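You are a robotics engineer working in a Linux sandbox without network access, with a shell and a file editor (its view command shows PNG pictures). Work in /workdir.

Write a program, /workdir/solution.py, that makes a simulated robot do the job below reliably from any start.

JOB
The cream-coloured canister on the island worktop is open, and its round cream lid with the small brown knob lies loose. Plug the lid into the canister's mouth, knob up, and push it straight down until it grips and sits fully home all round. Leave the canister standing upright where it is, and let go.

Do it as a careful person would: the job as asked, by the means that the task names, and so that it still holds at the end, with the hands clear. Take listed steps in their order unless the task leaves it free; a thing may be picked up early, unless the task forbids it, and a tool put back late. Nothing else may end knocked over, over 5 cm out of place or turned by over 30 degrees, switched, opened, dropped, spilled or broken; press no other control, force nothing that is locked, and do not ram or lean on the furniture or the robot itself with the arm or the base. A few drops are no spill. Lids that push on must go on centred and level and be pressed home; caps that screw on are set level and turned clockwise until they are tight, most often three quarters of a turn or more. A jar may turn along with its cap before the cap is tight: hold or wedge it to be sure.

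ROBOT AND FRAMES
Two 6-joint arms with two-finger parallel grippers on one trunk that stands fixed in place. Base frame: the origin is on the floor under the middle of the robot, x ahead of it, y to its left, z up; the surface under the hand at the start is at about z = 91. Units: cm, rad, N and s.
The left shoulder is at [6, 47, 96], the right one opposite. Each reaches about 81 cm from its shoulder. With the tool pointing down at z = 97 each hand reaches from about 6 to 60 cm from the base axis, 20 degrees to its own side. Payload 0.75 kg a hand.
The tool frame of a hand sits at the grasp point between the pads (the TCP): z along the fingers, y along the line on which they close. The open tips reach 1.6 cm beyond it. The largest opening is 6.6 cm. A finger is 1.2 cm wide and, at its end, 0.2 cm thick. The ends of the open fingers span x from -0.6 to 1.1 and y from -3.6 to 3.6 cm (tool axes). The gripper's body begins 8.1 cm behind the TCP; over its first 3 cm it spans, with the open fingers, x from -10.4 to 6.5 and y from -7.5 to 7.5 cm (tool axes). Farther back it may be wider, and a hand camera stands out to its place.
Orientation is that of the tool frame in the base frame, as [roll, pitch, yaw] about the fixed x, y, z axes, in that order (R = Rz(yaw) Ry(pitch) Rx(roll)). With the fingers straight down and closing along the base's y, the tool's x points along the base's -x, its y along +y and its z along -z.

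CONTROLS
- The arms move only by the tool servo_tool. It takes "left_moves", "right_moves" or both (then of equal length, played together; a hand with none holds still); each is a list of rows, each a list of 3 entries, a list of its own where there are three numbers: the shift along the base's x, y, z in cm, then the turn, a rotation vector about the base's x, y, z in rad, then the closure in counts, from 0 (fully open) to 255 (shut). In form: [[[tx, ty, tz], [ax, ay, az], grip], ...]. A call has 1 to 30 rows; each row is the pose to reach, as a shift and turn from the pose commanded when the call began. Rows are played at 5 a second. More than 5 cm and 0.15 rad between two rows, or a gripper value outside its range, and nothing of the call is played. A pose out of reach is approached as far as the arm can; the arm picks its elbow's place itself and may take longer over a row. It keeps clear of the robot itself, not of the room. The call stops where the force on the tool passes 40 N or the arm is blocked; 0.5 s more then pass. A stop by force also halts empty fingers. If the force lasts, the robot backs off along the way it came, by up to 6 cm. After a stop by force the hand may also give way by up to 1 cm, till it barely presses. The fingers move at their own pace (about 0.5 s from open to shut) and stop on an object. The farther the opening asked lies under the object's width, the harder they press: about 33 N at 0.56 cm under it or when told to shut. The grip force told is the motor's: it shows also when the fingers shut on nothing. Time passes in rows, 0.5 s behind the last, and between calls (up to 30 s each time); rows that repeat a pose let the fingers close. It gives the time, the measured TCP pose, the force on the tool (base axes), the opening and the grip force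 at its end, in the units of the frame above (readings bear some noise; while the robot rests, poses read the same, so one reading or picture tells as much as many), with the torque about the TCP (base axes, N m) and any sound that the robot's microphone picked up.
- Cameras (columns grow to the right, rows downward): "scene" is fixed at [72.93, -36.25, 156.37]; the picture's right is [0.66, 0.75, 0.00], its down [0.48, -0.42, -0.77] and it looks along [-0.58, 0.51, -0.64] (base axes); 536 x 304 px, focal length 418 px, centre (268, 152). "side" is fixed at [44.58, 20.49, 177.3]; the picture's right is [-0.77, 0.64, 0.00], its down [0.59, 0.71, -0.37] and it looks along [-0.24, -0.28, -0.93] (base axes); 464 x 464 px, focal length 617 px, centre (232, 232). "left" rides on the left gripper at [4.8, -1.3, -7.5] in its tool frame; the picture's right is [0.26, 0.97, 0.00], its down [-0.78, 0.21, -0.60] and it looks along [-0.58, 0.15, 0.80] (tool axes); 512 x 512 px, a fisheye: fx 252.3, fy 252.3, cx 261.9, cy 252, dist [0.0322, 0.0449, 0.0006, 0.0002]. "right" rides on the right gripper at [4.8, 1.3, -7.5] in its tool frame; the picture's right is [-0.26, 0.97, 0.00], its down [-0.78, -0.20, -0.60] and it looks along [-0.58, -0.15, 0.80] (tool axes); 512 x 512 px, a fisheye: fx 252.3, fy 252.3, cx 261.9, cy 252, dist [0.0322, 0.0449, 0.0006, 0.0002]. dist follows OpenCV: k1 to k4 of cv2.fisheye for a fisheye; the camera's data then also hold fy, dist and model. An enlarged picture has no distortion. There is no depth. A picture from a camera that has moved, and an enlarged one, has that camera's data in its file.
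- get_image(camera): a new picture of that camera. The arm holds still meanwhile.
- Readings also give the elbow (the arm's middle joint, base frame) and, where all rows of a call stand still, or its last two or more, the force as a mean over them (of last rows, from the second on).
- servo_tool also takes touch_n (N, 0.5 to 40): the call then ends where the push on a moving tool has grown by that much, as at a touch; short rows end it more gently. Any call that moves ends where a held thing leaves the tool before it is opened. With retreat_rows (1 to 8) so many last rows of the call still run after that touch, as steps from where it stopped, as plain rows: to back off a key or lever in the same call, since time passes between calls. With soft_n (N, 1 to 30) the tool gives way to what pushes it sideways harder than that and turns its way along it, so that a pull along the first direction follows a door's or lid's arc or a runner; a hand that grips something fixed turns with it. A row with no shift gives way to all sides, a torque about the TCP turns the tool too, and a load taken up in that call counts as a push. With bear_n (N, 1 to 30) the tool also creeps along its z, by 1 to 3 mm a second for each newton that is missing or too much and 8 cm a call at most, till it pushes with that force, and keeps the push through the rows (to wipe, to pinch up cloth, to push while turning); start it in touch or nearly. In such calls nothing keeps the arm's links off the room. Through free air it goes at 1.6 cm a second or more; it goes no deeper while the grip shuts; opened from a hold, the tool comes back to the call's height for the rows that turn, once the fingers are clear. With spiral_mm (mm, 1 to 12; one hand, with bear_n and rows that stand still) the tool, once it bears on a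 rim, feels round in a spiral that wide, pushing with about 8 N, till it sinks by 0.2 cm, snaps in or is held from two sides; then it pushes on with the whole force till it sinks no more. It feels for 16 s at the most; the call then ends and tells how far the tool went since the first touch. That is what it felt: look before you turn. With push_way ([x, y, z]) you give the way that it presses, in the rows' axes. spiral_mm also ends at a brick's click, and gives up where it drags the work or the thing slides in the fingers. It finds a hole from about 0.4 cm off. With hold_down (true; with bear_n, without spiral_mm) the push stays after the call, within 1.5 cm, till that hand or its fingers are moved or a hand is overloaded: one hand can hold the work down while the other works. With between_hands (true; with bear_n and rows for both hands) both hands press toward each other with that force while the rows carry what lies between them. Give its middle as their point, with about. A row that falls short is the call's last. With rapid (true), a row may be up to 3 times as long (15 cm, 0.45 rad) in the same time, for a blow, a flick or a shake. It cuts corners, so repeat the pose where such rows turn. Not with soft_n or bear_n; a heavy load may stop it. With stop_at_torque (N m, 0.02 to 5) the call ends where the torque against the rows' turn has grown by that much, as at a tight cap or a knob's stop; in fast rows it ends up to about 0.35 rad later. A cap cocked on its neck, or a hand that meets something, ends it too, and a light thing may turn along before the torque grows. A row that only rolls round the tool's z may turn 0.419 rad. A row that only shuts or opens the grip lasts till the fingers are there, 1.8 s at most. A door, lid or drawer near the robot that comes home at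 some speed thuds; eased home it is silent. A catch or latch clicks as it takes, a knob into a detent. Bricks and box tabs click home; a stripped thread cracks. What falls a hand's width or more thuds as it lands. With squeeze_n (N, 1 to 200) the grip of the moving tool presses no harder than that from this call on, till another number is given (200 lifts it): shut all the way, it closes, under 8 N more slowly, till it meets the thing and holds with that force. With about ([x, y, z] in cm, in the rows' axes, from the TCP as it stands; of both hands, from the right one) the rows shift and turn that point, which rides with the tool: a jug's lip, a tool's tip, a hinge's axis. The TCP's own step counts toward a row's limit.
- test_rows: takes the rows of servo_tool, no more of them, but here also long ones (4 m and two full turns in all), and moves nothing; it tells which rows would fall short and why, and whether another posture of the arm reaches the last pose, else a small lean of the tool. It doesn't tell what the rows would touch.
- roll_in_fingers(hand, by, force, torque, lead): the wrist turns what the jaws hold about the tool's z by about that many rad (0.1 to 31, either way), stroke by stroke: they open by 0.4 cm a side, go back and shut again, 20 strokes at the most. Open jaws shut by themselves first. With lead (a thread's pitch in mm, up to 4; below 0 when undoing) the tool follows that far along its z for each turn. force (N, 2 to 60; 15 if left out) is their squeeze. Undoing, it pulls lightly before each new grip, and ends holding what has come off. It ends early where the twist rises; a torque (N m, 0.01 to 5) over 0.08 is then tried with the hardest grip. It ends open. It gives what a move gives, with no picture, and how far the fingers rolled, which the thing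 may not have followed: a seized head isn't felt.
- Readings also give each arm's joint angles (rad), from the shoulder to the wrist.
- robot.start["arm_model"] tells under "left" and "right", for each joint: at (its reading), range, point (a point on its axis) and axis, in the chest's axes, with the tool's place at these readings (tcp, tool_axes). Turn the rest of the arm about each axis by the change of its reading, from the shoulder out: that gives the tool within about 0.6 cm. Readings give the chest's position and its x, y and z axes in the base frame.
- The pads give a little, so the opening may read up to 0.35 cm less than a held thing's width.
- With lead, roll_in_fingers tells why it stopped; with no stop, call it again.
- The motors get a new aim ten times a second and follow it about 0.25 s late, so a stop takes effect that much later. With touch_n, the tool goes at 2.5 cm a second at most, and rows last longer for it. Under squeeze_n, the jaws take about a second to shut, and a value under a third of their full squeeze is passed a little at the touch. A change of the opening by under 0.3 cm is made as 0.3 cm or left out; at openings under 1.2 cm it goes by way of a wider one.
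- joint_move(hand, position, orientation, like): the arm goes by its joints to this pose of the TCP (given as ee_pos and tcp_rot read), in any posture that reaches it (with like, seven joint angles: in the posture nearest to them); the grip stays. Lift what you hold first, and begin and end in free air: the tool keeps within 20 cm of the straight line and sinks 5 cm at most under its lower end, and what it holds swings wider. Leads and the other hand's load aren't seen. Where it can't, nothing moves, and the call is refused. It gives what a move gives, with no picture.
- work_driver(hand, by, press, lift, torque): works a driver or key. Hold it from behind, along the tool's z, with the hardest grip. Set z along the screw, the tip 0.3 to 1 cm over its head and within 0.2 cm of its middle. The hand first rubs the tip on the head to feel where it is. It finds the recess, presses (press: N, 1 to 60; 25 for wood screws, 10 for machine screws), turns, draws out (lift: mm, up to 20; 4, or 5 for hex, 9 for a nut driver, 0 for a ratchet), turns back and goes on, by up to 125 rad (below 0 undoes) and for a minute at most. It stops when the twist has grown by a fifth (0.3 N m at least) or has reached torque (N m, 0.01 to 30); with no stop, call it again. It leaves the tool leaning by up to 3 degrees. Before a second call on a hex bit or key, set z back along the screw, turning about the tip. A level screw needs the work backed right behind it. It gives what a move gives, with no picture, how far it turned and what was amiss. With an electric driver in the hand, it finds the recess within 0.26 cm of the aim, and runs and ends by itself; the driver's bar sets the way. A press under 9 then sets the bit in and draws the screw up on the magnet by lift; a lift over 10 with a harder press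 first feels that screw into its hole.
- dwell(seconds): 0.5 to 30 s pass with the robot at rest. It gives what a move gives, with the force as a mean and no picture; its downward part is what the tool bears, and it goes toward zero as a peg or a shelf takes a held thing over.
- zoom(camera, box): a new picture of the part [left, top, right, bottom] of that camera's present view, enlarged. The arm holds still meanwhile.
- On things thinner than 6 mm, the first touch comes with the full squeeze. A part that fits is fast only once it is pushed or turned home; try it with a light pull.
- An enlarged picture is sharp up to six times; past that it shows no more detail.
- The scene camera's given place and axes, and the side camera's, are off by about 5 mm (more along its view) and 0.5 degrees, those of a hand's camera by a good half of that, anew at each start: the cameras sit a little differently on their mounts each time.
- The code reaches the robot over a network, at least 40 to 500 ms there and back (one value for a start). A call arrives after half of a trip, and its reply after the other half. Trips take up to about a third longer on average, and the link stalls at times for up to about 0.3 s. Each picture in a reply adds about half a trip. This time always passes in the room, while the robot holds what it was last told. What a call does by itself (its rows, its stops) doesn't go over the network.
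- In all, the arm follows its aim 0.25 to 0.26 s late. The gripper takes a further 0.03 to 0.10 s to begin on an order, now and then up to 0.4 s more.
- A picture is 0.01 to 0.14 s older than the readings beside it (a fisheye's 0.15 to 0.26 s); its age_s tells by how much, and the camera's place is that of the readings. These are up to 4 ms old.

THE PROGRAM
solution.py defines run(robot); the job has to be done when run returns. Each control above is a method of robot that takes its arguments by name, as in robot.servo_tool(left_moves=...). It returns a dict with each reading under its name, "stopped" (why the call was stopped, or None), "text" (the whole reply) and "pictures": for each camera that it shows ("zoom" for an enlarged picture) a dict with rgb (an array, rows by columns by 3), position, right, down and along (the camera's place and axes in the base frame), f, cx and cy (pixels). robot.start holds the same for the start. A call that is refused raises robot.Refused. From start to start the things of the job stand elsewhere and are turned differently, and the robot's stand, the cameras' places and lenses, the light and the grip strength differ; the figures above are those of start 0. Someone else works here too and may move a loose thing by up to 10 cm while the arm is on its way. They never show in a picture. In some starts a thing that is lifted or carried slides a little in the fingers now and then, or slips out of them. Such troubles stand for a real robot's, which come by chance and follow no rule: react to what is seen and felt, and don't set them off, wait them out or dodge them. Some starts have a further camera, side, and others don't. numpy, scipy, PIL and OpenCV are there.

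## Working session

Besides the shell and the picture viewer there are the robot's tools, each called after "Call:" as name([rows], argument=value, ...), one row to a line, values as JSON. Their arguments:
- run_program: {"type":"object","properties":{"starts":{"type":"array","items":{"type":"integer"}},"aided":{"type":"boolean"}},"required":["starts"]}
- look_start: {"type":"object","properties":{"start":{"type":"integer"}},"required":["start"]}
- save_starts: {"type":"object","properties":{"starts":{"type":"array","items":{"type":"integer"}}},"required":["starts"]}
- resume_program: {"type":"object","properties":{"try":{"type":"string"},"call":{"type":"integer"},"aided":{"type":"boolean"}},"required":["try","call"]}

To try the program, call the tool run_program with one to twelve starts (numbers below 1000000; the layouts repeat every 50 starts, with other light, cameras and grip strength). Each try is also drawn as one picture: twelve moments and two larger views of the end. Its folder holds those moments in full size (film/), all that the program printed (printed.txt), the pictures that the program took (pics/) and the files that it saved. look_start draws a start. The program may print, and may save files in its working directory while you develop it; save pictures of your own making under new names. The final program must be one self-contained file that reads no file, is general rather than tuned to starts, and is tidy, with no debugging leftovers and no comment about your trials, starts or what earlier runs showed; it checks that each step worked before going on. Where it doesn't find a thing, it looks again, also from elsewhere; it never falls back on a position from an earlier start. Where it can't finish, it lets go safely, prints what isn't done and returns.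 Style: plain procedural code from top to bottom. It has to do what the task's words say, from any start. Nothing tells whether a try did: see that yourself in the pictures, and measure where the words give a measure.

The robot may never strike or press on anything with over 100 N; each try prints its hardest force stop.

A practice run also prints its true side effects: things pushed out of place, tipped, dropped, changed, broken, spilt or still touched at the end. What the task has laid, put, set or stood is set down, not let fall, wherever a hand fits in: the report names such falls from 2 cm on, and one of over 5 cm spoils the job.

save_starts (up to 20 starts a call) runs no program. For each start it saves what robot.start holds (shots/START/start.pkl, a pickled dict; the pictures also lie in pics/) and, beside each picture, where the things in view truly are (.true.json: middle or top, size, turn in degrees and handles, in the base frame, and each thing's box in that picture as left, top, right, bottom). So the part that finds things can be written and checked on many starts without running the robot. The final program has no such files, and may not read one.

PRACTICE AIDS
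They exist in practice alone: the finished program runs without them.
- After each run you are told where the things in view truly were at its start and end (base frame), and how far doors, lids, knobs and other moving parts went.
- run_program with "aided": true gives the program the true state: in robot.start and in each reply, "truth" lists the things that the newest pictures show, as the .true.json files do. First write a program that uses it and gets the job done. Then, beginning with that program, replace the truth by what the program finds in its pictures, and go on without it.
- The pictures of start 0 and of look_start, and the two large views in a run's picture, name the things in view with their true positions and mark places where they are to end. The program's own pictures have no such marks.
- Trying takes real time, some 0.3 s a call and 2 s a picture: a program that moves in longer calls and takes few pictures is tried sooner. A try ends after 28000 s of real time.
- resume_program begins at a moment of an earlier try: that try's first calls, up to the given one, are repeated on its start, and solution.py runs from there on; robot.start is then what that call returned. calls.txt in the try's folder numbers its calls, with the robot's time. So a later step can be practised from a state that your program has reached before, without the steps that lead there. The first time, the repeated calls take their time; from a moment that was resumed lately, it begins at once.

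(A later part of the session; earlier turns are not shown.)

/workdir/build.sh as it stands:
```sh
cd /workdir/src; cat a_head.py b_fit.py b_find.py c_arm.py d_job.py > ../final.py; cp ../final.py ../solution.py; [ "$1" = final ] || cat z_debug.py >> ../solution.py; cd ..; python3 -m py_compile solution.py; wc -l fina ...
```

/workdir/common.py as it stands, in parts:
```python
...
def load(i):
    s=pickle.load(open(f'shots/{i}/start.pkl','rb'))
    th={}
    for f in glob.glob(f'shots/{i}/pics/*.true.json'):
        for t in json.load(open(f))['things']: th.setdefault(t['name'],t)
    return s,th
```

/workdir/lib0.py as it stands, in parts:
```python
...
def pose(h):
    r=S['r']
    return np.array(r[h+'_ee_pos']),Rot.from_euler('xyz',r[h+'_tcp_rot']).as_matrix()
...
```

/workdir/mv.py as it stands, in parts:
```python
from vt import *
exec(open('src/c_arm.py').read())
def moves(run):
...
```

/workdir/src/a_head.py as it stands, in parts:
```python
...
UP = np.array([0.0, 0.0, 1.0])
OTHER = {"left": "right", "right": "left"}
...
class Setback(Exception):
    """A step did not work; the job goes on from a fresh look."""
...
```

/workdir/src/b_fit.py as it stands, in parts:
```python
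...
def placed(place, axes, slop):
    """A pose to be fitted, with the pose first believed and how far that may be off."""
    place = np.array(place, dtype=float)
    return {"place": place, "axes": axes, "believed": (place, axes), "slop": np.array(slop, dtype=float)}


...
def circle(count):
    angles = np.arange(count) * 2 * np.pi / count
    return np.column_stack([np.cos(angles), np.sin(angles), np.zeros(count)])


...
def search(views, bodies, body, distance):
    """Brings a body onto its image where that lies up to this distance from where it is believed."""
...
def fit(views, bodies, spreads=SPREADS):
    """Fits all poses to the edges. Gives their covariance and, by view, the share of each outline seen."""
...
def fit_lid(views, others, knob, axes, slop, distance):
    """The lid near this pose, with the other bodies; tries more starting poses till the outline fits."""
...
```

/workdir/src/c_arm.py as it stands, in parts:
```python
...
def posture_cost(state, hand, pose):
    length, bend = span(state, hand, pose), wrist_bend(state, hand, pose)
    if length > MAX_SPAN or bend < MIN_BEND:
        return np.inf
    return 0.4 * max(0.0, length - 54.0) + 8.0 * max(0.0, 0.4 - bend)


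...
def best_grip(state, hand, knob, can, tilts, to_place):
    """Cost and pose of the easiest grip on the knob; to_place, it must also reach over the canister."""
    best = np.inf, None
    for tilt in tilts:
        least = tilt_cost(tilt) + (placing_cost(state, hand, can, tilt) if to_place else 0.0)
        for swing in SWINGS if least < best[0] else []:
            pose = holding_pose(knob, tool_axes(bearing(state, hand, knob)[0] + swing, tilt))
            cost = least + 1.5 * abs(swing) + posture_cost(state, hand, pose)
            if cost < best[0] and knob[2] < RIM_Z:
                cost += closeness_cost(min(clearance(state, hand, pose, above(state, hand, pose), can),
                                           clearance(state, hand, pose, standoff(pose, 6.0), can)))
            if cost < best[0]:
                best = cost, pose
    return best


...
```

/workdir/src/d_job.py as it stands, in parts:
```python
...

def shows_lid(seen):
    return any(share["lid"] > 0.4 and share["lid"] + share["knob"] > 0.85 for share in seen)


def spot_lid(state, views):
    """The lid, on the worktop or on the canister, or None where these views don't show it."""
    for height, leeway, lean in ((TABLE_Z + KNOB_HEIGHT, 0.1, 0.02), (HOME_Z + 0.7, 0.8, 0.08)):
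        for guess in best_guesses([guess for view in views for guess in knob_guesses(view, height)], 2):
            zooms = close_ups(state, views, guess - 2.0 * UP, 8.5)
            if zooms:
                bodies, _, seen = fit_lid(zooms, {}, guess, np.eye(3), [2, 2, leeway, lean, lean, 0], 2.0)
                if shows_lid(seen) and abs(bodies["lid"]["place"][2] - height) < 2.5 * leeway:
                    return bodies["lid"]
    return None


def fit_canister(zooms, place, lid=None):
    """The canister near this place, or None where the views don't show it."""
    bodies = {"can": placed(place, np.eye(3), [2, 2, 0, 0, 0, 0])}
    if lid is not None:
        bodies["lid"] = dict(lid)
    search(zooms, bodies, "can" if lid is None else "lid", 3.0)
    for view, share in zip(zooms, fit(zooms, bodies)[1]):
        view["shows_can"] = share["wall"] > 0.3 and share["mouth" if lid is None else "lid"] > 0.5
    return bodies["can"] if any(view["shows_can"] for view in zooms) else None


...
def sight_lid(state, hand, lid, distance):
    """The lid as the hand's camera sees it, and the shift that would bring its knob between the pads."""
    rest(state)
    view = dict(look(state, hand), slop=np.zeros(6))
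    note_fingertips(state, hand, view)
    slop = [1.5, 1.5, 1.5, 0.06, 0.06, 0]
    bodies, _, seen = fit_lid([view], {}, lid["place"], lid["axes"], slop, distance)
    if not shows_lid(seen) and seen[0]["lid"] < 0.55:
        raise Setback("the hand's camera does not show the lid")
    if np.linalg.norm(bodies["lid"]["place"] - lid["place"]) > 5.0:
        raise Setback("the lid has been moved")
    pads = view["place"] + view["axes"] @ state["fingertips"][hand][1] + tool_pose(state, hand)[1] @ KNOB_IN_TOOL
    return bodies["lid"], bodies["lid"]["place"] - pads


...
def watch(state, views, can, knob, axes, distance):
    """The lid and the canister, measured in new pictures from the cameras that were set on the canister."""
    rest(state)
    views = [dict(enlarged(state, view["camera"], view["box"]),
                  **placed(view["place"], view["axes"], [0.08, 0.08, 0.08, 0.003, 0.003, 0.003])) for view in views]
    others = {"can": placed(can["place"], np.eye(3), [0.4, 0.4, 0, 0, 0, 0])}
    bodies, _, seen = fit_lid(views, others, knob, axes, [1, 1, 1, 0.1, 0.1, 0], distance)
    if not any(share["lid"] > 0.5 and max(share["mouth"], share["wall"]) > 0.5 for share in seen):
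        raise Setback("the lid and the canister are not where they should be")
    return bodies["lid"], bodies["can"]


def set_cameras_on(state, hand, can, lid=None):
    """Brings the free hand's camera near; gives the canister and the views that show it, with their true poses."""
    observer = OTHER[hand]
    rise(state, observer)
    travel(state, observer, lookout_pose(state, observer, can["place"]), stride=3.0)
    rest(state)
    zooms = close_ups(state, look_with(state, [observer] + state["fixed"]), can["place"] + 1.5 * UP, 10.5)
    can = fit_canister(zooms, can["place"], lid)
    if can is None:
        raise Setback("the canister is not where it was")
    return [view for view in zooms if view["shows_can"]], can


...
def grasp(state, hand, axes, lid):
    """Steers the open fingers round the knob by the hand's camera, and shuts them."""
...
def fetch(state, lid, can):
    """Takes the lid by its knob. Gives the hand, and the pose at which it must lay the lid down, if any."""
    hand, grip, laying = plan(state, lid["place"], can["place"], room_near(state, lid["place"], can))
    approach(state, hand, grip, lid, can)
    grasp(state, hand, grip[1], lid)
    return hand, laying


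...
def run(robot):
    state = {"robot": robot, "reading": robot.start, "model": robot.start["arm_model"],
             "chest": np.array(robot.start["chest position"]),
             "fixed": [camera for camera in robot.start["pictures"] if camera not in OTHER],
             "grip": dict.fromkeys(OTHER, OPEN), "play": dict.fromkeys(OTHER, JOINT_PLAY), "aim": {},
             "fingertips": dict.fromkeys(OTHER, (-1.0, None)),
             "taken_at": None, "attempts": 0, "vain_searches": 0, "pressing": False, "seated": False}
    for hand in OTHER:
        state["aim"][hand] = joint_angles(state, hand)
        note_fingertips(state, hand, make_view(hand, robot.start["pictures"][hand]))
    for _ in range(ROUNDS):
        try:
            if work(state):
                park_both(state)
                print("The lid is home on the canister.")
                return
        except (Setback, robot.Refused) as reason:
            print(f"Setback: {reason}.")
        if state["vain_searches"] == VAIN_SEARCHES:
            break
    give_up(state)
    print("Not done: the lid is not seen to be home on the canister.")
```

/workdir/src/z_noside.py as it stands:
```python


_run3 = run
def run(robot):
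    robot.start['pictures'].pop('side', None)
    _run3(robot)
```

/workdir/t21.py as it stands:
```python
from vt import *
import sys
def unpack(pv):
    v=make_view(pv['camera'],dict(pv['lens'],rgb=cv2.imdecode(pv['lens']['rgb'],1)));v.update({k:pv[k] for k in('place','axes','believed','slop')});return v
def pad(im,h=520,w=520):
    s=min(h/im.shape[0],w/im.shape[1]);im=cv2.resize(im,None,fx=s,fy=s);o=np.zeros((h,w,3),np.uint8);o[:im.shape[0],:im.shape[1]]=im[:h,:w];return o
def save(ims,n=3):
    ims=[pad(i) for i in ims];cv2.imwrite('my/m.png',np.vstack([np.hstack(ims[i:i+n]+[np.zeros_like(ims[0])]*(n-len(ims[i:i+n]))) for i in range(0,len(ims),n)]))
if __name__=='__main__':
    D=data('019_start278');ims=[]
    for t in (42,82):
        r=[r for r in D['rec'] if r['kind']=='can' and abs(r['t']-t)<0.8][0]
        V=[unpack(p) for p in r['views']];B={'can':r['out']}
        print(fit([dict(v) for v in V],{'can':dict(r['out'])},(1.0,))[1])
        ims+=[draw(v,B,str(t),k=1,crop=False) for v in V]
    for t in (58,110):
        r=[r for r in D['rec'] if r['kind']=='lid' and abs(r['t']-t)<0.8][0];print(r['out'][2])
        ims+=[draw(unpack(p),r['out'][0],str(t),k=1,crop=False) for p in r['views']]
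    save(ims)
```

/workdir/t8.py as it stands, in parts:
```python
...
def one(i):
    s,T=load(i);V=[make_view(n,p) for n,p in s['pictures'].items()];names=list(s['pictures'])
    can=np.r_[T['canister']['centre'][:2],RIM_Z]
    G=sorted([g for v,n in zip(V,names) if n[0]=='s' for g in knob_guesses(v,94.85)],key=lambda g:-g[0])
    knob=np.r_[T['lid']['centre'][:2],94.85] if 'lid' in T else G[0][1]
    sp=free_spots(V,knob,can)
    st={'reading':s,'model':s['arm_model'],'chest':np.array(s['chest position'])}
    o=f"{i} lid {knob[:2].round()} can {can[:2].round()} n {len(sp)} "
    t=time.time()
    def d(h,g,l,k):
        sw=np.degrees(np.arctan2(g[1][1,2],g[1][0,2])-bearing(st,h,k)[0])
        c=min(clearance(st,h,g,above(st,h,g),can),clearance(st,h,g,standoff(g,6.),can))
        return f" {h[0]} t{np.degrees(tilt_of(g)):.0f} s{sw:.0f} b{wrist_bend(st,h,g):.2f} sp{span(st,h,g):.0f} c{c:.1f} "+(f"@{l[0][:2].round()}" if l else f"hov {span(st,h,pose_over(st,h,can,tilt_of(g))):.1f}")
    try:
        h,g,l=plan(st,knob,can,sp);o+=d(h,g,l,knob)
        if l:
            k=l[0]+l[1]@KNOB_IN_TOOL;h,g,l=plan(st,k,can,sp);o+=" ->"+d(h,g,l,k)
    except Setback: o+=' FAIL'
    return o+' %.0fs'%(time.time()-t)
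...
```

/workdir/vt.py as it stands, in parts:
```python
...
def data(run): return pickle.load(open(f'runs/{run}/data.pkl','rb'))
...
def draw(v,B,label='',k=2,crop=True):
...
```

```bash
cd /workdir && cat > t23.py <<'E'
from t21 import *
import multiprocessing as mp,os,zlib
cv2.setNumThreads(1)
def sh(seen): return [[float(s[k]) for k in('knob','lid','mouth','wall')] for s in seen]
def one(run):
    D=data(run);rng=np.random.default_rng(zlib.crc32(run.encode()));out=[]
    S=[r for r in D['rec'] if r['kind']=='lid' and r['others']]
    if '278' in run: S=S[:12]
    for r in S: out.append(('T',run,r['t'],[v['camera'] for v in r['views']],sh(r['out'][2]),np.linalg.norm(r['out'][0]['lid']['place']-r['args'][0]),r['args'][3]))
    for r in S[:1]+[S[i] for i in rng.permutation(len(S))[:1]]:
        V=[unpack(p) for p in r['views']];true=r['out'][0]['can']['place']
        a=rng.uniform(0,6.28);k=true+rng.uniform(2,8)*np.array([np.cos(a),np.sin(a),0])
        B,_,seen=fit_lid(V,{'can':placed(k,np.eye(3),[.4,.4,0,0,0,0])},r['out'][0]['lid']['place'],*r['args'][1:3],0.0)
        out.append(('F' if np.linalg.norm(B['can']['place']-true)>0.5 else 'R',run,r['t'],[v['camera'] for v in V],sh(seen),np.linalg.norm(k-true),r['args'][3]))
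    return out
if __name__=='__main__':
    runs=[d[5:-9] for d in sorted(glob.glob('runs/01[4-9]_start*/data.pkl'))]
    with mp.Pool(2) as P: R=sum(P.map(one,runs,1),[])
    pickle.dump(R,open('/tmp/watch.pkl','wb'))
E
time OMP_NUM_THREADS=1 python3 t23.py; cat > t24.py <<'E'
import pickle,numpy as np
R=pickle.load(open('/tmp/watch.pkl','rb'))
def f(r): return '%s t%.0f mv%.1f '%(r[1],r[2],r[5])+' '.join(c[:2]+':'+'/'.join('%d'%(100*x) for x in s) for c,s in zip(r[3],r[4]))
def noside(r): return [s for c,s in zip(r[3],r[4]) if c!='side']
T=[r for r in R if r[0]=='T' and not(r[1]=='018_start247' and r[2]<60)];F=[r for r in R if r[0]=='F'];print(len(T),len(F))
print('lid low (no side)');[print('  ',f(r)) for r in sorted(T,key=lambda r:max(s[1] for s in noside(r)))[:8]]
k=lambda S:np.mean([max(s[2:]) for s in S])
print('can low (no side)');[print('  %.2f'%k(noside(r)),f(r)) for r in sorted(T,key=lambda r:k(noside(r)))[:8]]
print('can false (no side)');[print('  %.2f'%k(noside(r)),f(r)) for r in sorted(F,key=lambda r:-k(noside(r)))[:10]]
print('moved',np.percentile([r[5] for r in T if r[6]==0],[50,90,99,100]))
E
python3 t24.py
```

```text
614 134
lid low (no side)
   018_start235 t196 mv0.1 sc:55/48/0/98 si:83/67/0/99
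   019_start278 t58 mv0.1 sc:42/48/0/88
   019_start278 t110 mv0.1 sc:40/48/0/89
   019_start278 t107 mv0.0 sc:37/50/0/89
   017_start245 t178 mv0.1 le:22/29/0/85 sc:92/50/0/98 si:87/70/0/97
   017_start235 t99 mv0.2 sc:71/50/0/98 si:73/75/0/99
   018_start235 t206 mv0.1 sc:54/51/0/98 si:86/67/0/99
   018_start235 t201 mv0.2 sc:53/51/0/94 si:83/68/0/99
can low (no side)
  0.43 015_start113 t183 mv0.1 le:92/58/0/81 sc:14/14/0/5 si:97/83/0/99
  0.51 015_start113 t159 mv0.1 le:27/82/0/83 sc:0/19/0/17 si:67/71/0/99
  0.52 015_start113 t167 mv0.0 le:37/70/0/86 sc:0/17/0/17 si:66/73/0/99
  0.54 015_start113 t163 mv0.0 le:35/68/0/85 sc:0/23/0/22 si:61/73/0/99
  0.60 015_start113 t155 mv0.1 le:27/91/98/82 sc:0/18/0/21 si:69/69/0/99
  0.62 014_start15 t136 mv0.3 le:97/60/0/57 sc:92/60/0/65 si:91/69/0/99
  0.64 014_start15 t110 mv0.1 le:65/53/0/54 sc:56/33/0/72 si:78/56/0/99
  0.66 014_start15 t117 mv0.1 le:65/54/0/54 sc:59/36/0/77 si:78/53/0/99
can false (no side)
  0.32 016_start229 t63 mv2.4 le:54/79/0/54 sc:67/66/0/8 si:37/45/4/9
  0.29 019_start271 t69 mv3.5 le:46/84/0/51 sc:70/75/0/6
  0.29 014_start1 t86 mv5.8 ri:47/75/2/39 sc:66/37/9/18 si:96/86/0/3
  0.25 014_start9 t123 mv4.1 le:22/92/13/0 sc:79/82/7/36
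  0.24 017_start246 t129 mv2.1 le:26/64/6/38 sc:62/74/2/9 si:60/71/1/5
  0.21 019_start256 t61 mv3.1 ri:46/90/2/2 sc:76/78/3/39
  0.19 015_start106 t68 mv5.6 ri:42/89/0/28 sc:44/68/0/9 si:32/32/3/10
  0.18 017_start235 t64 mv4.5 sc:60/70/0/18 si:96/74/0/5
  0.16 016_start225 t106 mv2.7 le:59/78/0/2 sc:53/44/1/29 si:57/47/0/6
  0.15 017_start235 t85 mv2.0 sc:69/72/1/15 si:73/76/0/8
moved [0.09718542 0.20115802 0.31850985 0.55000626]
real	0m27.734s
user	0m53.145s
sys	0m0.633s
```

```bash
cd /workdir && python3 - <<'E'
import pickle
R=pickle.load(open('/tmp/sight.pkl','rb'))
print([('%.2f %.2f d%.0f mv%.1f'%(r[4],r[5],r[3],r[6])) for r in R if r[0]=='F' and r[5]+.25*r[4]>0.42 and r[6]<1.2+1.2*r[3]])
print(sorted([(round(float(r[6]),1),r[1],r[2]) for r in R if r[0]=='T' and r[3]>0])[-5:])
E
cat > t25.py <<'E'
from t21 import *
import multiprocessing as mp
cv2.setNumThreads(1)
def one(run):
    D=data(run);out=[];last=None
    for r in D['rec']:
        if r['kind']=='lid' and not r['others'] and 'dist' not in r['views'][0]['lens'] and 'lid' in r['truth'] and r['truth']['lid']['tilt']<30:
            e=np.linalg.norm(r['out'][0]['lid']['place']-np.array(r['truth']['lid']['centre'])-[0,0,1.65])
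            out.append(('L',e<2,run,r['t'],[(v['camera'],float(s['knob']),float(s['lid'])) for v,s in zip(r['views'],r['out'][2])]))
        if r['kind']=='can' and r['lid'] is None:
            V=[unpack(p) for p in r['views']]
            for v in V: v['place'],v['axes']=v['believed']
            B={'can':placed(r['place'],np.eye(3),[2,2,0,0,0,0])};search(V,B,'can',3.0);seen=fit(V,B)[1]
            e=np.linalg.norm(B['can']['place'][:2]-r['truth']['canister']['centre'][:2])
            out.append(('C',e<2,run,r['t'],[(v['camera'],float(s['mouth']),float(s['wall'])) for v,s in zip(V,seen)]))
    return out
if __name__=='__main__':
    runs=[d[5:-9] for d in sorted(glob.glob('runs/01[4-9]_start*/data.pkl')) if not d.startswith(('runs/018_start246','runs/018_start248'))]
    with mp.Pool(2) as P: R=sum(P.map(one,runs,1),[])
    f=lambda r:'  %s t%.0f '%r[2:4]+' '.join('%s:%d/%d'%(c[:2],100*a,100*b) for c,a,b in r[4])
    k=lambda r,ns:max([a+b for c,a,b in r[4] if not(ns and c=='side')] or [9])
    for kind in 'LC':
        print(kind,'true, lowest without side');[print(f(r)) for r in sorted([r for r in R if r[0]==kind and r[1]],key=lambda r:k(r,1))[:12]]
        print(kind,'false, highest');[print(f(r)) for r in sorted([r for r in R if r[0]==kind and not r[1]],key=lambda r:-k(r,0))[:6]]
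    print('observer lowest');seen=set()
    for r in sorted([r for r in R if r[0]=='C' and r[1] and r[4][0][0] in OTHER],key=lambda r:r[4][0][2]):
        if r[2] not in seen and len(seen)<9: seen.add(r[2]);print(f(r))
E
time OMP_NUM_THREADS=1 python3 t25.py
```

```text
['0.51 0.37 d3 mv4.6', '0.21 0.39 d3 mv4.3', '0.02 0.42 d0 mv1.1', '0.59 0.39 d3 mv2.6']
[(2.6, '019_start268', 387.2), (2.6, '019_start280', 33.3), (2.7, '015_start108', 21.9), (5.2, '018_start235', 20.9), (5.6, '018_start240', 20.1)]
L true, lowest without side
  014_start15 t19 sc:0/29 si:92/98
  015_start108 t2 sc:0/61 si:62/64
  016_start217 t2 sc:58/73 si:97/99
  018_start237 t10 le:76/63
  015_start113 t85 sc:87/54 si:96/99
  018_start245 t229 sc:91/53 si:89/57
  015_start116 t68 sc:57/93 si:98/99
  016_start225 t19 sc:84/69 si:95/89
  015_start116 t2 sc:81/74 si:98/99
  016_start225 t3 sc:87/69 si:95/76
  015_start116 t79 sc:63/93 si:98/99
  015_start116 t18 sc:70/90 si:98/93
L false, highest
  018_start245 t229 sc:49/29 si:0/2
  019_start294 t87 sc:6/47
  018_start239 t78 si:32/17
  018_start239 t100 sc:0/37 si:0/6
  018_start239 t78 sc:0/8 si:3/25
  018_start239 t78 sc:0/11 si:0/28
C true, lowest without side
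  019_start280 t5 sc:72/1
  014_start15 t47 sc:70/18 si:95/97
  018_start247 t60 sc:47/59 si:9/63
  014_start15 t19 sc:96/32 si:96/97
  019_start278 t591 sc:44/87
  019_start278 t805 sc:42/92
  019_start278 t760 sc:44/91
  019_start278 t199 sc:43/93
  019_start278 t425 ri:96/31 sc:90/47
  019_start278 t42 ri:96/26 sc:90/47
  019_start278 t591 sc:44/93
  019_start278 t361 sc:44/94
C false, highest
  019_start280 t27 sc:17/20
  019_start278 t322 sc:19/13
  019_start278 t591 sc:20/12
  014_start30 t5 sc:10/22
  019_start278 t361 sc:20/12
  019_start278 t199 sc:19/12
observer lowest
  018_start241 t58 le:61/2 sc:98/97 si:97/97
  017_start241 t61 le:54/3 sc:98/97 si:96/97
  018_start235 t159 le:36/4 sc:98/52 si:97/99
  017_start235 t56 le:37/4 sc:98/56 si:97/99
  018_start242 t109 le:27/4 sc:98/96 si:98/97
  019_start278 t172 ri:96/22 sc:91/47
  014_start15 t61 le:98/55 sc:97/96 si:96/97
  017_start247 t50 le:96/56 sc:97/88 si:94/99
  018_start247 t80 le:96/58 sc:97/93 si:94/99
real	1m13.315s
user	2m19.311s
sys	0m0.834s
```

```bash
cd /workdir && cat > t26.py <<'E'
from t21 import *
ims=[]
for run,t in (('017_start241',61),('017_start235',56),('018_start242',109)):
    D=data(run);r=[r for r in D['rec'] if r['kind']=='can' and abs(r['t']-t)<0.8][0]
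    V=[unpack(p) for p in r['views']];v=V[0]
    ims.append(draw(v,{'can':r['out']},run,k=1,crop=False))
    print(run,v['image'].shape,v['lens']['f'],v['grain'])
    v['place'],v['axes']=v['believed'];ims.insert(len(ims)//2,draw(v,{'can':placed(r['place'],np.eye(3),[0]*6)},'believed',k=1,crop=False))
save(ims)
E
python3 t26.py
```

```text
017_start241 (512, 512, 3) 693.3 0.3661883473396301
017_start235 (512, 512, 3) 687.0 0.3125821650028229
018_start242 (512, 512, 3) 541.7 0.14468130469322205
```

View /workdir/my/m.png

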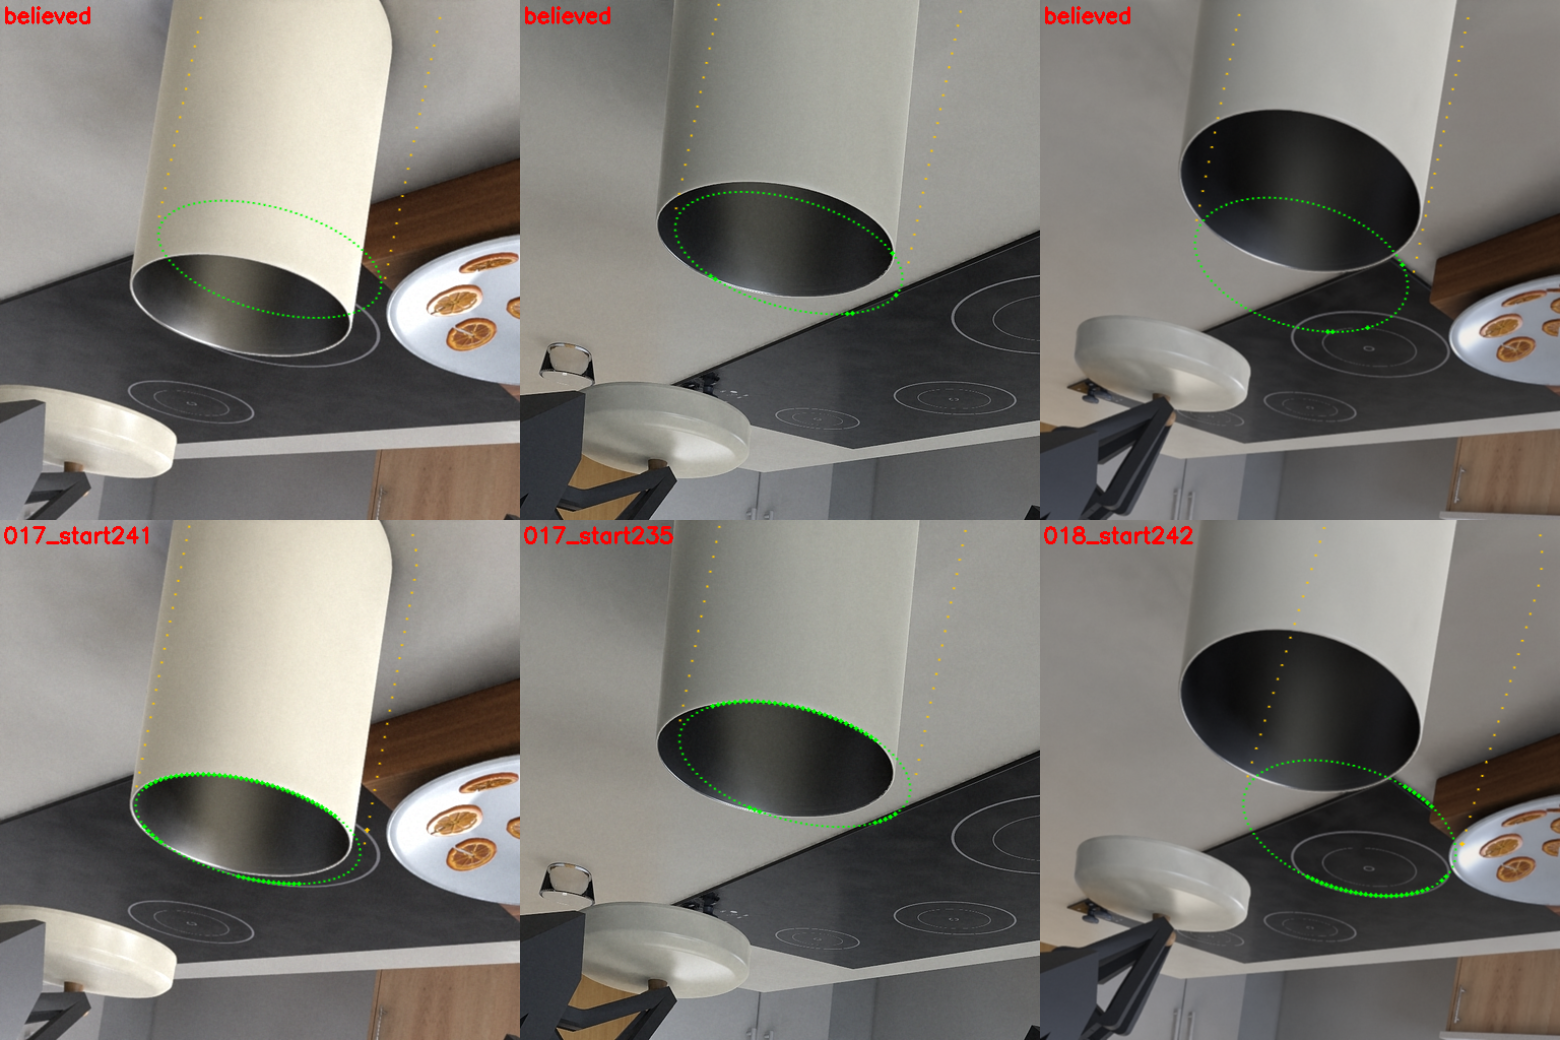

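```bash
cd /workdir && cp -r src src_019 && python3 - <<'E'
p='src/d_job.py'; s=open(p).read()
def rep(a,b):
    global s
    assert s.count(a)==1,a
    s=s.replace(a,b)
rep('''def shows_lid(seen):
    return any(share["lid"] > 0.4 and share["lid"] + share["knob"] > 0.85 for share in seen)


''','')
rep('''                if shows_lid(seen) and abs(bodies["lid"]["place"][2] - height) < 2.5 * leeway:
''','''                shown = any(share["lid"] > 0.4 and share["lid"] + share["knob"] > 0.85 for share in seen)
                if shown and abs(bodies["lid"]["place"][2] - height) < 2.5 * leeway:
''')
rep('''        view["shows_can"] = share["wall"] > 0.3 and share["mouth" if lid is None else "lid"] > 0.5
''','''        top = share["mouth" if lid is None else "lid"]
        view["shows_can"] = top > 0.35 and share["wall"] > 0.1 and top + share["wall"] > 0.9
''')
rep('''    if not shows_lid(seen) and seen[0]["lid"] < 0.55:
''','''    if seen[0]["lid"] + 0.25 * seen[0]["knob"] < 0.45:
''')
rep('''    if np.linalg.norm(bodies["lid"]["place"] - lid["place"]) > 5.0:
''','''    if np.linalg.norm(bodies["lid"]["place"] - lid["place"]) > 1.0 + 1.1 * distance:
''')
rep('''    if not any(share["lid"] > 0.5 and max(share["mouth"], share["wall"]) > 0.5 for share in seen):
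''','''    can_shares = [max(share["mouth"], share["wall"]) for share in seen]
    if max(share["lid"] for share in seen) < 0.35 or np.mean(can_shares) < 0.35:
''')
rep('''    can = fit_canister(zooms, can["place"], lid)
    if can is None:
        raise Setback("the canister is not where it was")
    return [view for view in zooms if view["shows_can"]], can
''','''    for shift in 2.0 * np.r_[[np.zeros(3), UP, -UP], circle(6)]:
        views = [dict(view, place=view["place"] + (view["camera"] == observer) * view["axes"] @ shift)
                 for view in zooms]
        found = fit_canister(views, can["place"], lid)
        if all(view["shows_can"] for view in views if view["camera"] == observer):
            break
    if found is None:
        raise Setback("the canister is not where it was")
    return [view for view in views if view["shows_can"]], found
''')
rep('''    grasp(state, hand, grip[1], lid)
''','''    state["failed_grips"].append(grip[1][:, 2])
    grasp(state, hand, grip[1], lid)
    state["failed_grips"].pop()
''')
rep('''             "taken_at": None, "attempts": 0, "vain_searches": 0, "pressing": False, "seated": False}
''','''             "taken_at": None, "failed_grips": [], "attempts": 0, "vain_searches": 0,
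             "pressing": False, "seated": False}
''')
open(p,'w').write(s)
p='src/c_arm.py'; s=open(p).read()
rep('''            cost = least + 1.5 * abs(swing) + posture_cost(state, hand, pose)
''','''            failures = sum(way @ pose[1][:, 2] > np.cos(0.15) for way in state["failed_grips"])
            cost = least + 1.5 * abs(swing) + posture_cost(state, hand, pose) + failures
''')
open(p,'w').write(s)
E
sed -i "s/st={'reading':s,/st={'failed_grips':[],'reading':s,/" t8.py
cat > t27.py <<'E'
from t21 import *
exec(open('src/c_arm.py').read());exec(open('src/d_job.py').read())
import multiprocessing as mp
cv2.setNumThreads(1)
def one(run):
    D=data(run);out=[]
    for r in [r for r in D['rec'] if r['kind']=='can' and r['views'][0]['camera'] in OTHER and len(r['views'])>1][:2]:
      for drop in (0,1):
        zooms=[unpack(p) for p in r['views'] if not(drop and p['camera']=='side')];observer=zooms[0]['camera']
        for v in zooms: v['place'],v['axes']=v['believed']
        for n,shift in enumerate(2.0*np.r_[[np.zeros(3),UP,-UP],circle(6)]):
            views=[dict(view,place=view["place"]+(view["camera"]==observer)*view["axes"]@shift) for view in zooms]
            found=fit_canister(views,r['place'],r['lid'])
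            if all(view["shows_can"] for view in views if view["camera"]==observer): break
        if n or not all(v['shows_can'] for v in views): out.append(f"{run} t{r['t']:.0f} start {n} {[int(v['shows_can']) for v in views]} {found and found['place'].round(1)} {r['truth']['canister']['centre']}")
    return out
runs=[d[5:-9] for d in sorted(glob.glob('runs/01[4-9]_start*/data.pkl'))]
with mp.Pool(2) as P: print('\n'.join(sum(P.map(one,runs,1),[])))
E
sh build.sh; OMP_NUM_THREADS=1 python3 t27.py
```

```text
1156 final.py
014_start9 t106 start 0 [1, 1, 0] [ 50.9  -7.  104.5] [51.1, -6.5, 97.7]
015_start108 t55 start 0 [1, 0, 1] [ 34.4 -15.3 104.5] [34.1, -16.0, 97.7]
015_start108 t55 start 0 [1, 0] [ 34.6 -15.  104.5] [34.1, -16.0, 97.7]
015_start116 t115 start 0 [1, 0, 1] [ 46.5 -19.8 104.5] [46.6, -19.9, 97.7]
015_start116 t115 start 0 [1, 0] [ 46.1 -20.2 104.5] [46.6, -19.9, 97.7]
016_start217 t89 start 0 [1, 0, 1] [ 39.4 -17.6 104.5] [39.0, -17.8, 97.7]
016_start217 t89 start 0 [1, 0] [ 39.5 -17.8 104.5] [39.0, -17.8, 97.7]
017_start235 t56 start 1 [1, 1, 1] [ 45.4 -25.3 104.5] [44.8, -25.5, 97.7]
017_start235 t56 start 1 [1, 1] [ 45.  -25.4 104.5] [44.8, -25.5, 97.7]
017_start241 t61 start 1 [1, 1, 1] [ 61.5 -14.8 104.5] [61.9, -15.5, 97.7]
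017_start241 t61 start 1 [1, 1] [ 61.3 -15.  104.5] [61.9, -15.5, 97.7]
018_start235 t159 start 2 [1, 1, 1] [ 45.4 -25.3 104.5] [44.8, -25.5, 97.7]
018_start235 t159 start 2 [1, 1] [ 45.  -25.4 104.5] [44.8, -25.5, 97.7]
018_start241 t49 start 8 [0, 0, 0] None [61.9, -15.5, 97.7]
018_start241 t49 start 8 [0, 0] None [61.9, -15.5, 97.7]
018_start241 t58 start 1 [1, 1, 1] [ 61.5 -14.8 104.5] [61.9, -15.5, 97.7]
018_start241 t58 start 1 [1, 1] [ 61.3 -14.9 104.5] [61.9, -15.5, 97.7]
018_start242 t109 start 1 [1, 1, 1] [ 44.4 -11.2 104.5] [44.4, -11.0, 97.7]
018_start242 t109 start 1 [1, 1] [ 44.3 -11.3 104.5] [44.4, -11.0, 97.7]
019_start249 t75 start 0 [1, 0] [ 52.8 -25.2 104.5] [52.4, -25.7, 97.7]
019_start249 t75 start 0 [1, 0] [ 52.8 -25.2 104.5] [52.4, -25.7, 97.7]
019_start280 t63 start 0 [1, 0] [ 40.   -9.3 104.5] [39.4, -9.6, 97.7]
019_start280 t63 start 0 [1, 0] [ 40.   -9.3 104.5] [39.4, -9.6, 97.7]
```

```bash
cd /workdir && grep -h watch runs/019_start249/log.txt runs/019_start280/log.txt | cut -c1-120; sh build.sh; cat src/z_noside.py >> solution.py; python3 -m py_compile solution.py
```

```text
81  watch gap 4.13 off 0.47 lean 14.0 err [-0.02  0.02  0.07] 18/95/94/97 | L[52.5, -25.6, 110.7]/14 C[52.4, -25.7]/0
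89  watch gap 2.96 off 0.14 lean 0.4 err [-0.02 -0.03  0.06] 29/97/98/97 | L[52.4, -25.8, 109.6]/0 C[52.4, -25.7]/0
92  watch gap 1.73 off 0.10 lean 0.3 err [ 0.02 -0.05  0.03] 23/99/97/97 | L[52.3, -25.7, 108.4]/0 C[52.4, -25.7]/0
94  watch gap 0.96 off 0.09 lean 0.3 err [-0.02  0.    0.06] 23/98/94/98 | L[52.5, -25.7, 107.6]/0 C[52.4, -25.7]/0
96  watch gap 0.33 off 0.06 lean 0.4 err [ 0.03 -0.04  0.03] 22/97/98/98 | L[52.4, -25.7, 107.0]/0 C[52.4, -25.7]/0
98  watch gap -0.37 off 0.09 lean 0.5 err [-0.04  0.03  0.13] 20/83/0/97 | L[52.4, -25.8, 106.2]/0 C[52.4, -25.7]/0
100  watch gap -0.64 off 0.05 lean 0.4 err [-0.04 -0.05  0.16] 21/85/0/97 | L[52.4, -25.6, 105.9]/0 C[52.4, -25.7]/0
111  watch gap -1.19 off 0.04 lean 0.2 err [-0.04  0.02  0.21] 90/84/0/97 | L[52.4, -25.7, 105.3]/0 C[52.4, -25.7]/0
71  watch gap 6.21 off 1.65 lean 2.2 err [-0.07 -0.17  0.1 ] 25/92/90/88 | L[40.1, -7.9, 112.8]/2 C[39.4, -9.6]/0
76  watch gap 2.77 off 0.15 lean 0.1 err [-0.1  -0.09  0.17] 48/88/90/87 | L[39.6, -9.4, 109.3]/0 C[39.4, -9.6]/0
79  watch gap 1.39 off 0.04 lean 0.2 err [-0.1  -0.17  0.19] 51/85/89/85 | L[39.5, -9.4, 107.9]/0 C[39.4, -9.6]/0
82  watch gap 0.65 off 0.02 lean 0.6 err [-0.11 -0.1   0.15] 55/80/97/89 | L[39.5, -9.5, 107.2]/1 C[39.4, -9.6]/0
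85  watch gap 0.11 off 0.02 lean 0.1 err [-0.11 -0.12  0.11] 55/60/0/88 | L[39.5, -9.5, 106.7]/0 C[39.4, -9.6]/0
89  watch gap 0.02 off 0.10 lean 1.2 err [0.03 0.04 0.02] 51/59/0/88 | L[39.5, -9.6, 106.7]/0 C[39.4, -9.6]/0
93  watch gap -0.66 off 0.11 lean 5.6 err [0.02 0.07 0.03] 59/62/0/88 | L[39.3, -9.6, 106.0]/5 C[39.2, -9.6]/0
109  watch gap -1.64 off 0.18 lean 0.9 err [ 0.12  0.18 -0.24] 86/60/0/89 | L[39.2, -9.7, 105.3]/0 C[39.2, -9.7]/0
1156 final.py
```

Call:
run_program(starts=[268,278,251,253,258,259,263,265,266,267,273,277], aided=true)

```text
start 268: the program ran to its end; ended at 227 s after 172 calls; force stops 0; side effects: none; picture: runs/020_start268/film.png
truly, at the start (base frame, cm): canister middle [47.4, -9.3, 97.7], turned -140.0 degrees; lid middle [55.0, 7.0, 93.2], turned 180.0 degrees
truly, at the end (base frame, cm): canister middle [47.4, -9.3, 97.7], turned -139.0 degrees; lid middle [47.4, -9.3, 105.3], turned -166.0 degrees
The lid is home on the canister.

start 278: the program ran to its end; ended at 98 s after 104 calls; force stops 0; side effects: none; picture: runs/020_start278/film.png
truly, at the start (base frame, cm): canister middle [39.8, -3.0, 97.7], turned 112.0 degrees; lid middle [45.0, 12.0, 93.2], turned 180.0 degrees
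truly, at the end (base frame, cm): canister middle [39.8, -3.1, 97.7], turned 112.0 degrees; lid middle [39.8, -3.1, 105.3], turned -177.0 degrees; kitchen scale tare button middle [63.9, 49.0, 92.9], slid to -0.0 (shut 0.0, open 0.2)
truly, parts that move: kitchen scale tare button slides from 0 (shut) to 2 (open) mm: -0 at the start, -0 to -0 on the way, -0 at the end
The lid is home on the canister.

start 251: the program ran to its end; ended at 196 s after 201 calls; force stops 0; side effects: none; picture: runs/020_start251/film.png
truly, at the start (base frame, cm): canister middle [40.6, -3.7, 97.7], turned -159.0 degrees; lid middle [40.0, 22.0, 93.2], turned 180.0 degrees; candied orange slice middle [65.0, 3.9, 97.1], turned 80.0 degrees; candied orange slice middle [66.0, -0.3, 96.3], turned -53.0 degrees; candied orange slice middle [66.2, 4.5, 96.4], turned 18.0 degrees
truly, at the end (base frame, cm): canister middle [40.5, -3.9, 97.7], turned -159.0 degrees; lid middle [40.5, -3.9, 105.3], turned -169.0 degrees
truly, parts that move: kitchen scale tare button slides from 0 (shut) to 2 (open) mm: -0 at the start, -0 to -0 on the way, -0 at the end
The lid is home on the canister.

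start 253: the program ran to its end; ended at 125 s after 91 calls; force stops 0; side effects: none; picture: runs/020_start253/film.png
truly, at the start (base frame, cm): canister middle [39.1, -14.3, 97.7], turned 50.0 degrees; lid middle [45.0, 12.0, 93.2], turned 180.0 degrees; candied orange slice middle [70.0, -6.1, 97.1], turned 80.0 degrees
truly, at the end (base frame, cm): canister middle [39.1, -14.3, 97.7], turned 50.0 degrees; lid middle [39.1, -14.3, 105.3], turned -175.0 degrees; kitchen scale tare button middle [63.9, 49.0, 92.9], slid to -0.0 (shut 0.0, open 0.2)
truly, parts that move: kitchen scale tare button slides from 0 (shut) to 2 (open) mm: -0 at the start, -0 to -0 on the way, -0 at the end
The lid is home on the canister.

start 258: the program ran to its end; ended at 119 s after 96 calls; force stops 0; side effects: none; picture: runs/020_start258/film.png
truly, at the start (base frame, cm): canister middle [34.1, -16.0, 97.7], turned 125.0 degrees; lid middle [40.0, 12.0, 93.2], turned 180.0 degrees; candied orange slice middle [65.0, -6.1, 97.1], turned 80.0 degrees; candied orange slice middle [66.2, -5.5, 96.4], turned 18.0 degrees; candied orange slice middle [66.0, -10.3, 96.3], turned -53.0 degrees
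truly, at the end (base frame, cm): canister middle [34.1, -16.0, 97.7], turned 125.0 degrees; lid middle [34.1, -16.0, 105.3], turned -163.0 degrees
The lid is home on the canister.

start 259: the program ran to its end; ended at 248 s after 252 calls; force stops 0; side effects: none; picture: runs/020_start259/film.png
truly, at the start (base frame, cm): canister middle [51.1, -6.5, 97.7], turned 180.0 degrees; lid middle [45.0, 17.0, 93.2], turned 180.0 degrees
truly, at the end (base frame, cm): canister middle [51.1, -6.6, 97.7], turned -180.0 degrees; kitchen scale tare button middle [63.9, 54.0, 92.9], slid to -0.0 (shut 0.0, open 0.2); lid middle [51.1, -6.6, 105.3], turned 163.0 degrees
truly, parts that move: kitchen scale tare button slides from 0 (shut) to 2 (open) mm: -0 at the start, -0 to -0 on the way, -0 at the end
Setback: a move was stopped: stopped in row 7 (right hand): the held thing left the tool; the commanded pose is now the measured one.
Setback: a move was stopped: stopped in row 8 (right hand): the held thing left the tool; the commanded pose is now the measured one.
Setback: a move was stopped: stopped in row 7 (right hand): the held thing left the tool; the commanded pose is now the measured one.
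The lid is home on the canister.

start 263: the program ran to its end; ended at 128 s after 134 calls; force stops 0; side effects: none; picture: runs/020_start263/film.png
truly, at the start (base frame, cm): canister middle [47.4, -18.8, 97.7], turned -9.0 degrees; lid middle [50.0, 17.0, 93.2], turned 180.0 degrees; pinch bowl middle [55.0, -85.8, 93.1], turned -180.0 degrees
truly, at the end (base frame, cm): canister middle [47.3, -18.7, 97.7], turned -9.0 degrees; lid middle [47.3, -18.7, 105.3], turned 149.0 degrees
truly, parts that move: kitchen scale tare button slides from 0 (shut) to 2 (open) mm: -0 at the start, -0 to -0 on the way, -0 at the end
Setback: a move was stopped: stopped in row 7 (left hand): the held thing left the tool; the commanded pose is now the measured one.
The lid is home on the canister.

start 265: the program ran to its end; ended at 188 s after 179 calls; force stops 0; side effects: none; picture: runs/020_start265/film.png
truly, at the start (base frame, cm): canister middle [30.0, -20.1, 97.7], turned -81.0 degrees; kitchen scale tare button middle [58.9, 49.0, 92.9], slid to -0.0 (shut 0.0, open 0.2); lid middle [40.0, 12.0, 93.2], turned 180.0 degrees; wooden tray middle [39.8, 79.5, 94.1], turned -90.0 degrees; candied orange slice middle [65.0, -6.1, 97.1], turned 80.0 degrees; candied orange slice middle [66.0, -10.3, 96.3], turned -53.0 degrees; candied orange slice middle [66.2, -5.5, 96.4], turned 18.0 degrees
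truly, at the end (base frame, cm): canister middle [29.8, -19.9, 97.7], turned -80.0 degrees; lid middle [29.8, -19.9, 105.3], turned -157.0 degrees
truly, parts that move: kitchen scale tare button slides from 0 (shut) to 2 (open) mm: -0 at the start, -0 to -0 on the way, -0 at the end
Setback: a move was stopped: stopped in row 6 (right hand): the held thing left the tool; the commanded pose is now the measured one.
Setback: a move was stopped: stopped in row 7 (right hand): the held thing left the tool; the commanded pose is now the measured one.
The lid is home on the canister.

start 266: the program ran to its end; ended at 205 s after 136 calls; force stops 0; side effects: none; picture: runs/020_start266/film.png
truly, at the start (base frame, cm): canister middle [46.6, -19.9, 97.7], turned 145.0 degrees; lid middle [50.0, 12.0, 93.2], turned 180.0 degrees
truly, at the end (base frame, cm): canister middle [46.6, -19.9, 97.7], turned 145.0 degrees; lid middle [46.6, -19.9, 105.3], turned 150.0 degrees
truly, parts that move: kitchen scale tare button slides from 0 (shut) to 2 (open) mm: -0 at the start, -0 to -0 on the way, -0 at the end
The lid is home on the canister.

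start 267: the program ran to its end; ended at 456 s after 534 calls; force stops 0; side effects: none; picture: runs/020_start267/film.png
truly, at the start (base frame, cm): canister middle [39.0, -17.8, 97.7], turned -77.0 degrees; lid middle [50.0, 12.0, 93.2], turned 180.0 degrees
truly, at the end (base frame, cm): canister middle [38.9, -18.3, 97.7], turned -78.0 degrees; lid middle [38.9, -18.3, 105.3], turned -158.0 degrees
truly, parts that move: kitchen scale tare button slides from 0 (shut) to 2 (open) mm: -0 at the start, -0 to -0 on the way, -0 at the end
Setback: a move was stopped: stopped in row 7 (right hand): the held thing left the tool; the commanded pose is now the measured one.
Setback: a move was stopped: stopped in row 7 (right hand): the held thing left the tool; the commanded pose is now the measured one.
Setback: the lid has been moved.
The lid is home on the canister.

start 273: the program ran to its end; ended at 125 s after 79 calls; force stops 0; side effects: none; picture: runs/020_start273/film.png
truly, at the start (base frame, cm): canister middle [31.7, -9.3, 97.7], turned -72.0 degrees; lid middle [40.0, 12.0, 93.2], turned 180.0 degrees; candied orange slice middle [65.0, -6.1, 97.1], turned 80.0 degrees; candied orange slice middle [66.0, -10.3, 96.3], turned -53.0 degrees; candied orange slice middle [66.2, -5.5, 96.4], turned 18.0 degrees; candied orange slice middle [70.0, -14.4, 96.1], turned -92.0 degrees
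truly, at the end (base frame, cm): canister middle [31.7, -9.3, 97.7], turned -72.0 degrees; lid middle [31.7, -9.3, 105.3], turned -168.0 degrees; kitchen scale tare button middle [58.9, 49.0, 92.9], slid to -0.0 (shut 0.0, open 0.2)
truly, parts that move: kitchen scale tare button slides from 0 (shut) to 2 (open) mm: -0 at the start, -0 to -0 on the way, -0 at the end
The lid is home on the canister.

start 277: the program ran to its end; ended at 157 s after 137 calls; force stops 0; side effects: none; picture: runs/020_start277/film.png
truly, at the start (base frame, cm): canister middle [41.8, -10.3, 97.7], turned -111.0 degrees; lid middle [45.0, 12.0, 93.2], turned 180.0 degrees
truly, at the end (base frame, cm): canister middle [41.9, -10.3, 97.7], turned -111.0 degrees; lid middle [41.9, -10.3, 105.3], turned 170.0 degrees; kitchen scale tare button middle [63.9, 49.0, 92.9], slid to -0.0 (shut 0.0, open 0.2)
truly, parts that move: kitchen scale tare button slides from 0 (shut) to 2 (open) mm: -0 at the start, -0 to -0 on the way, -0 at the end
The lid is home on the canister.
```

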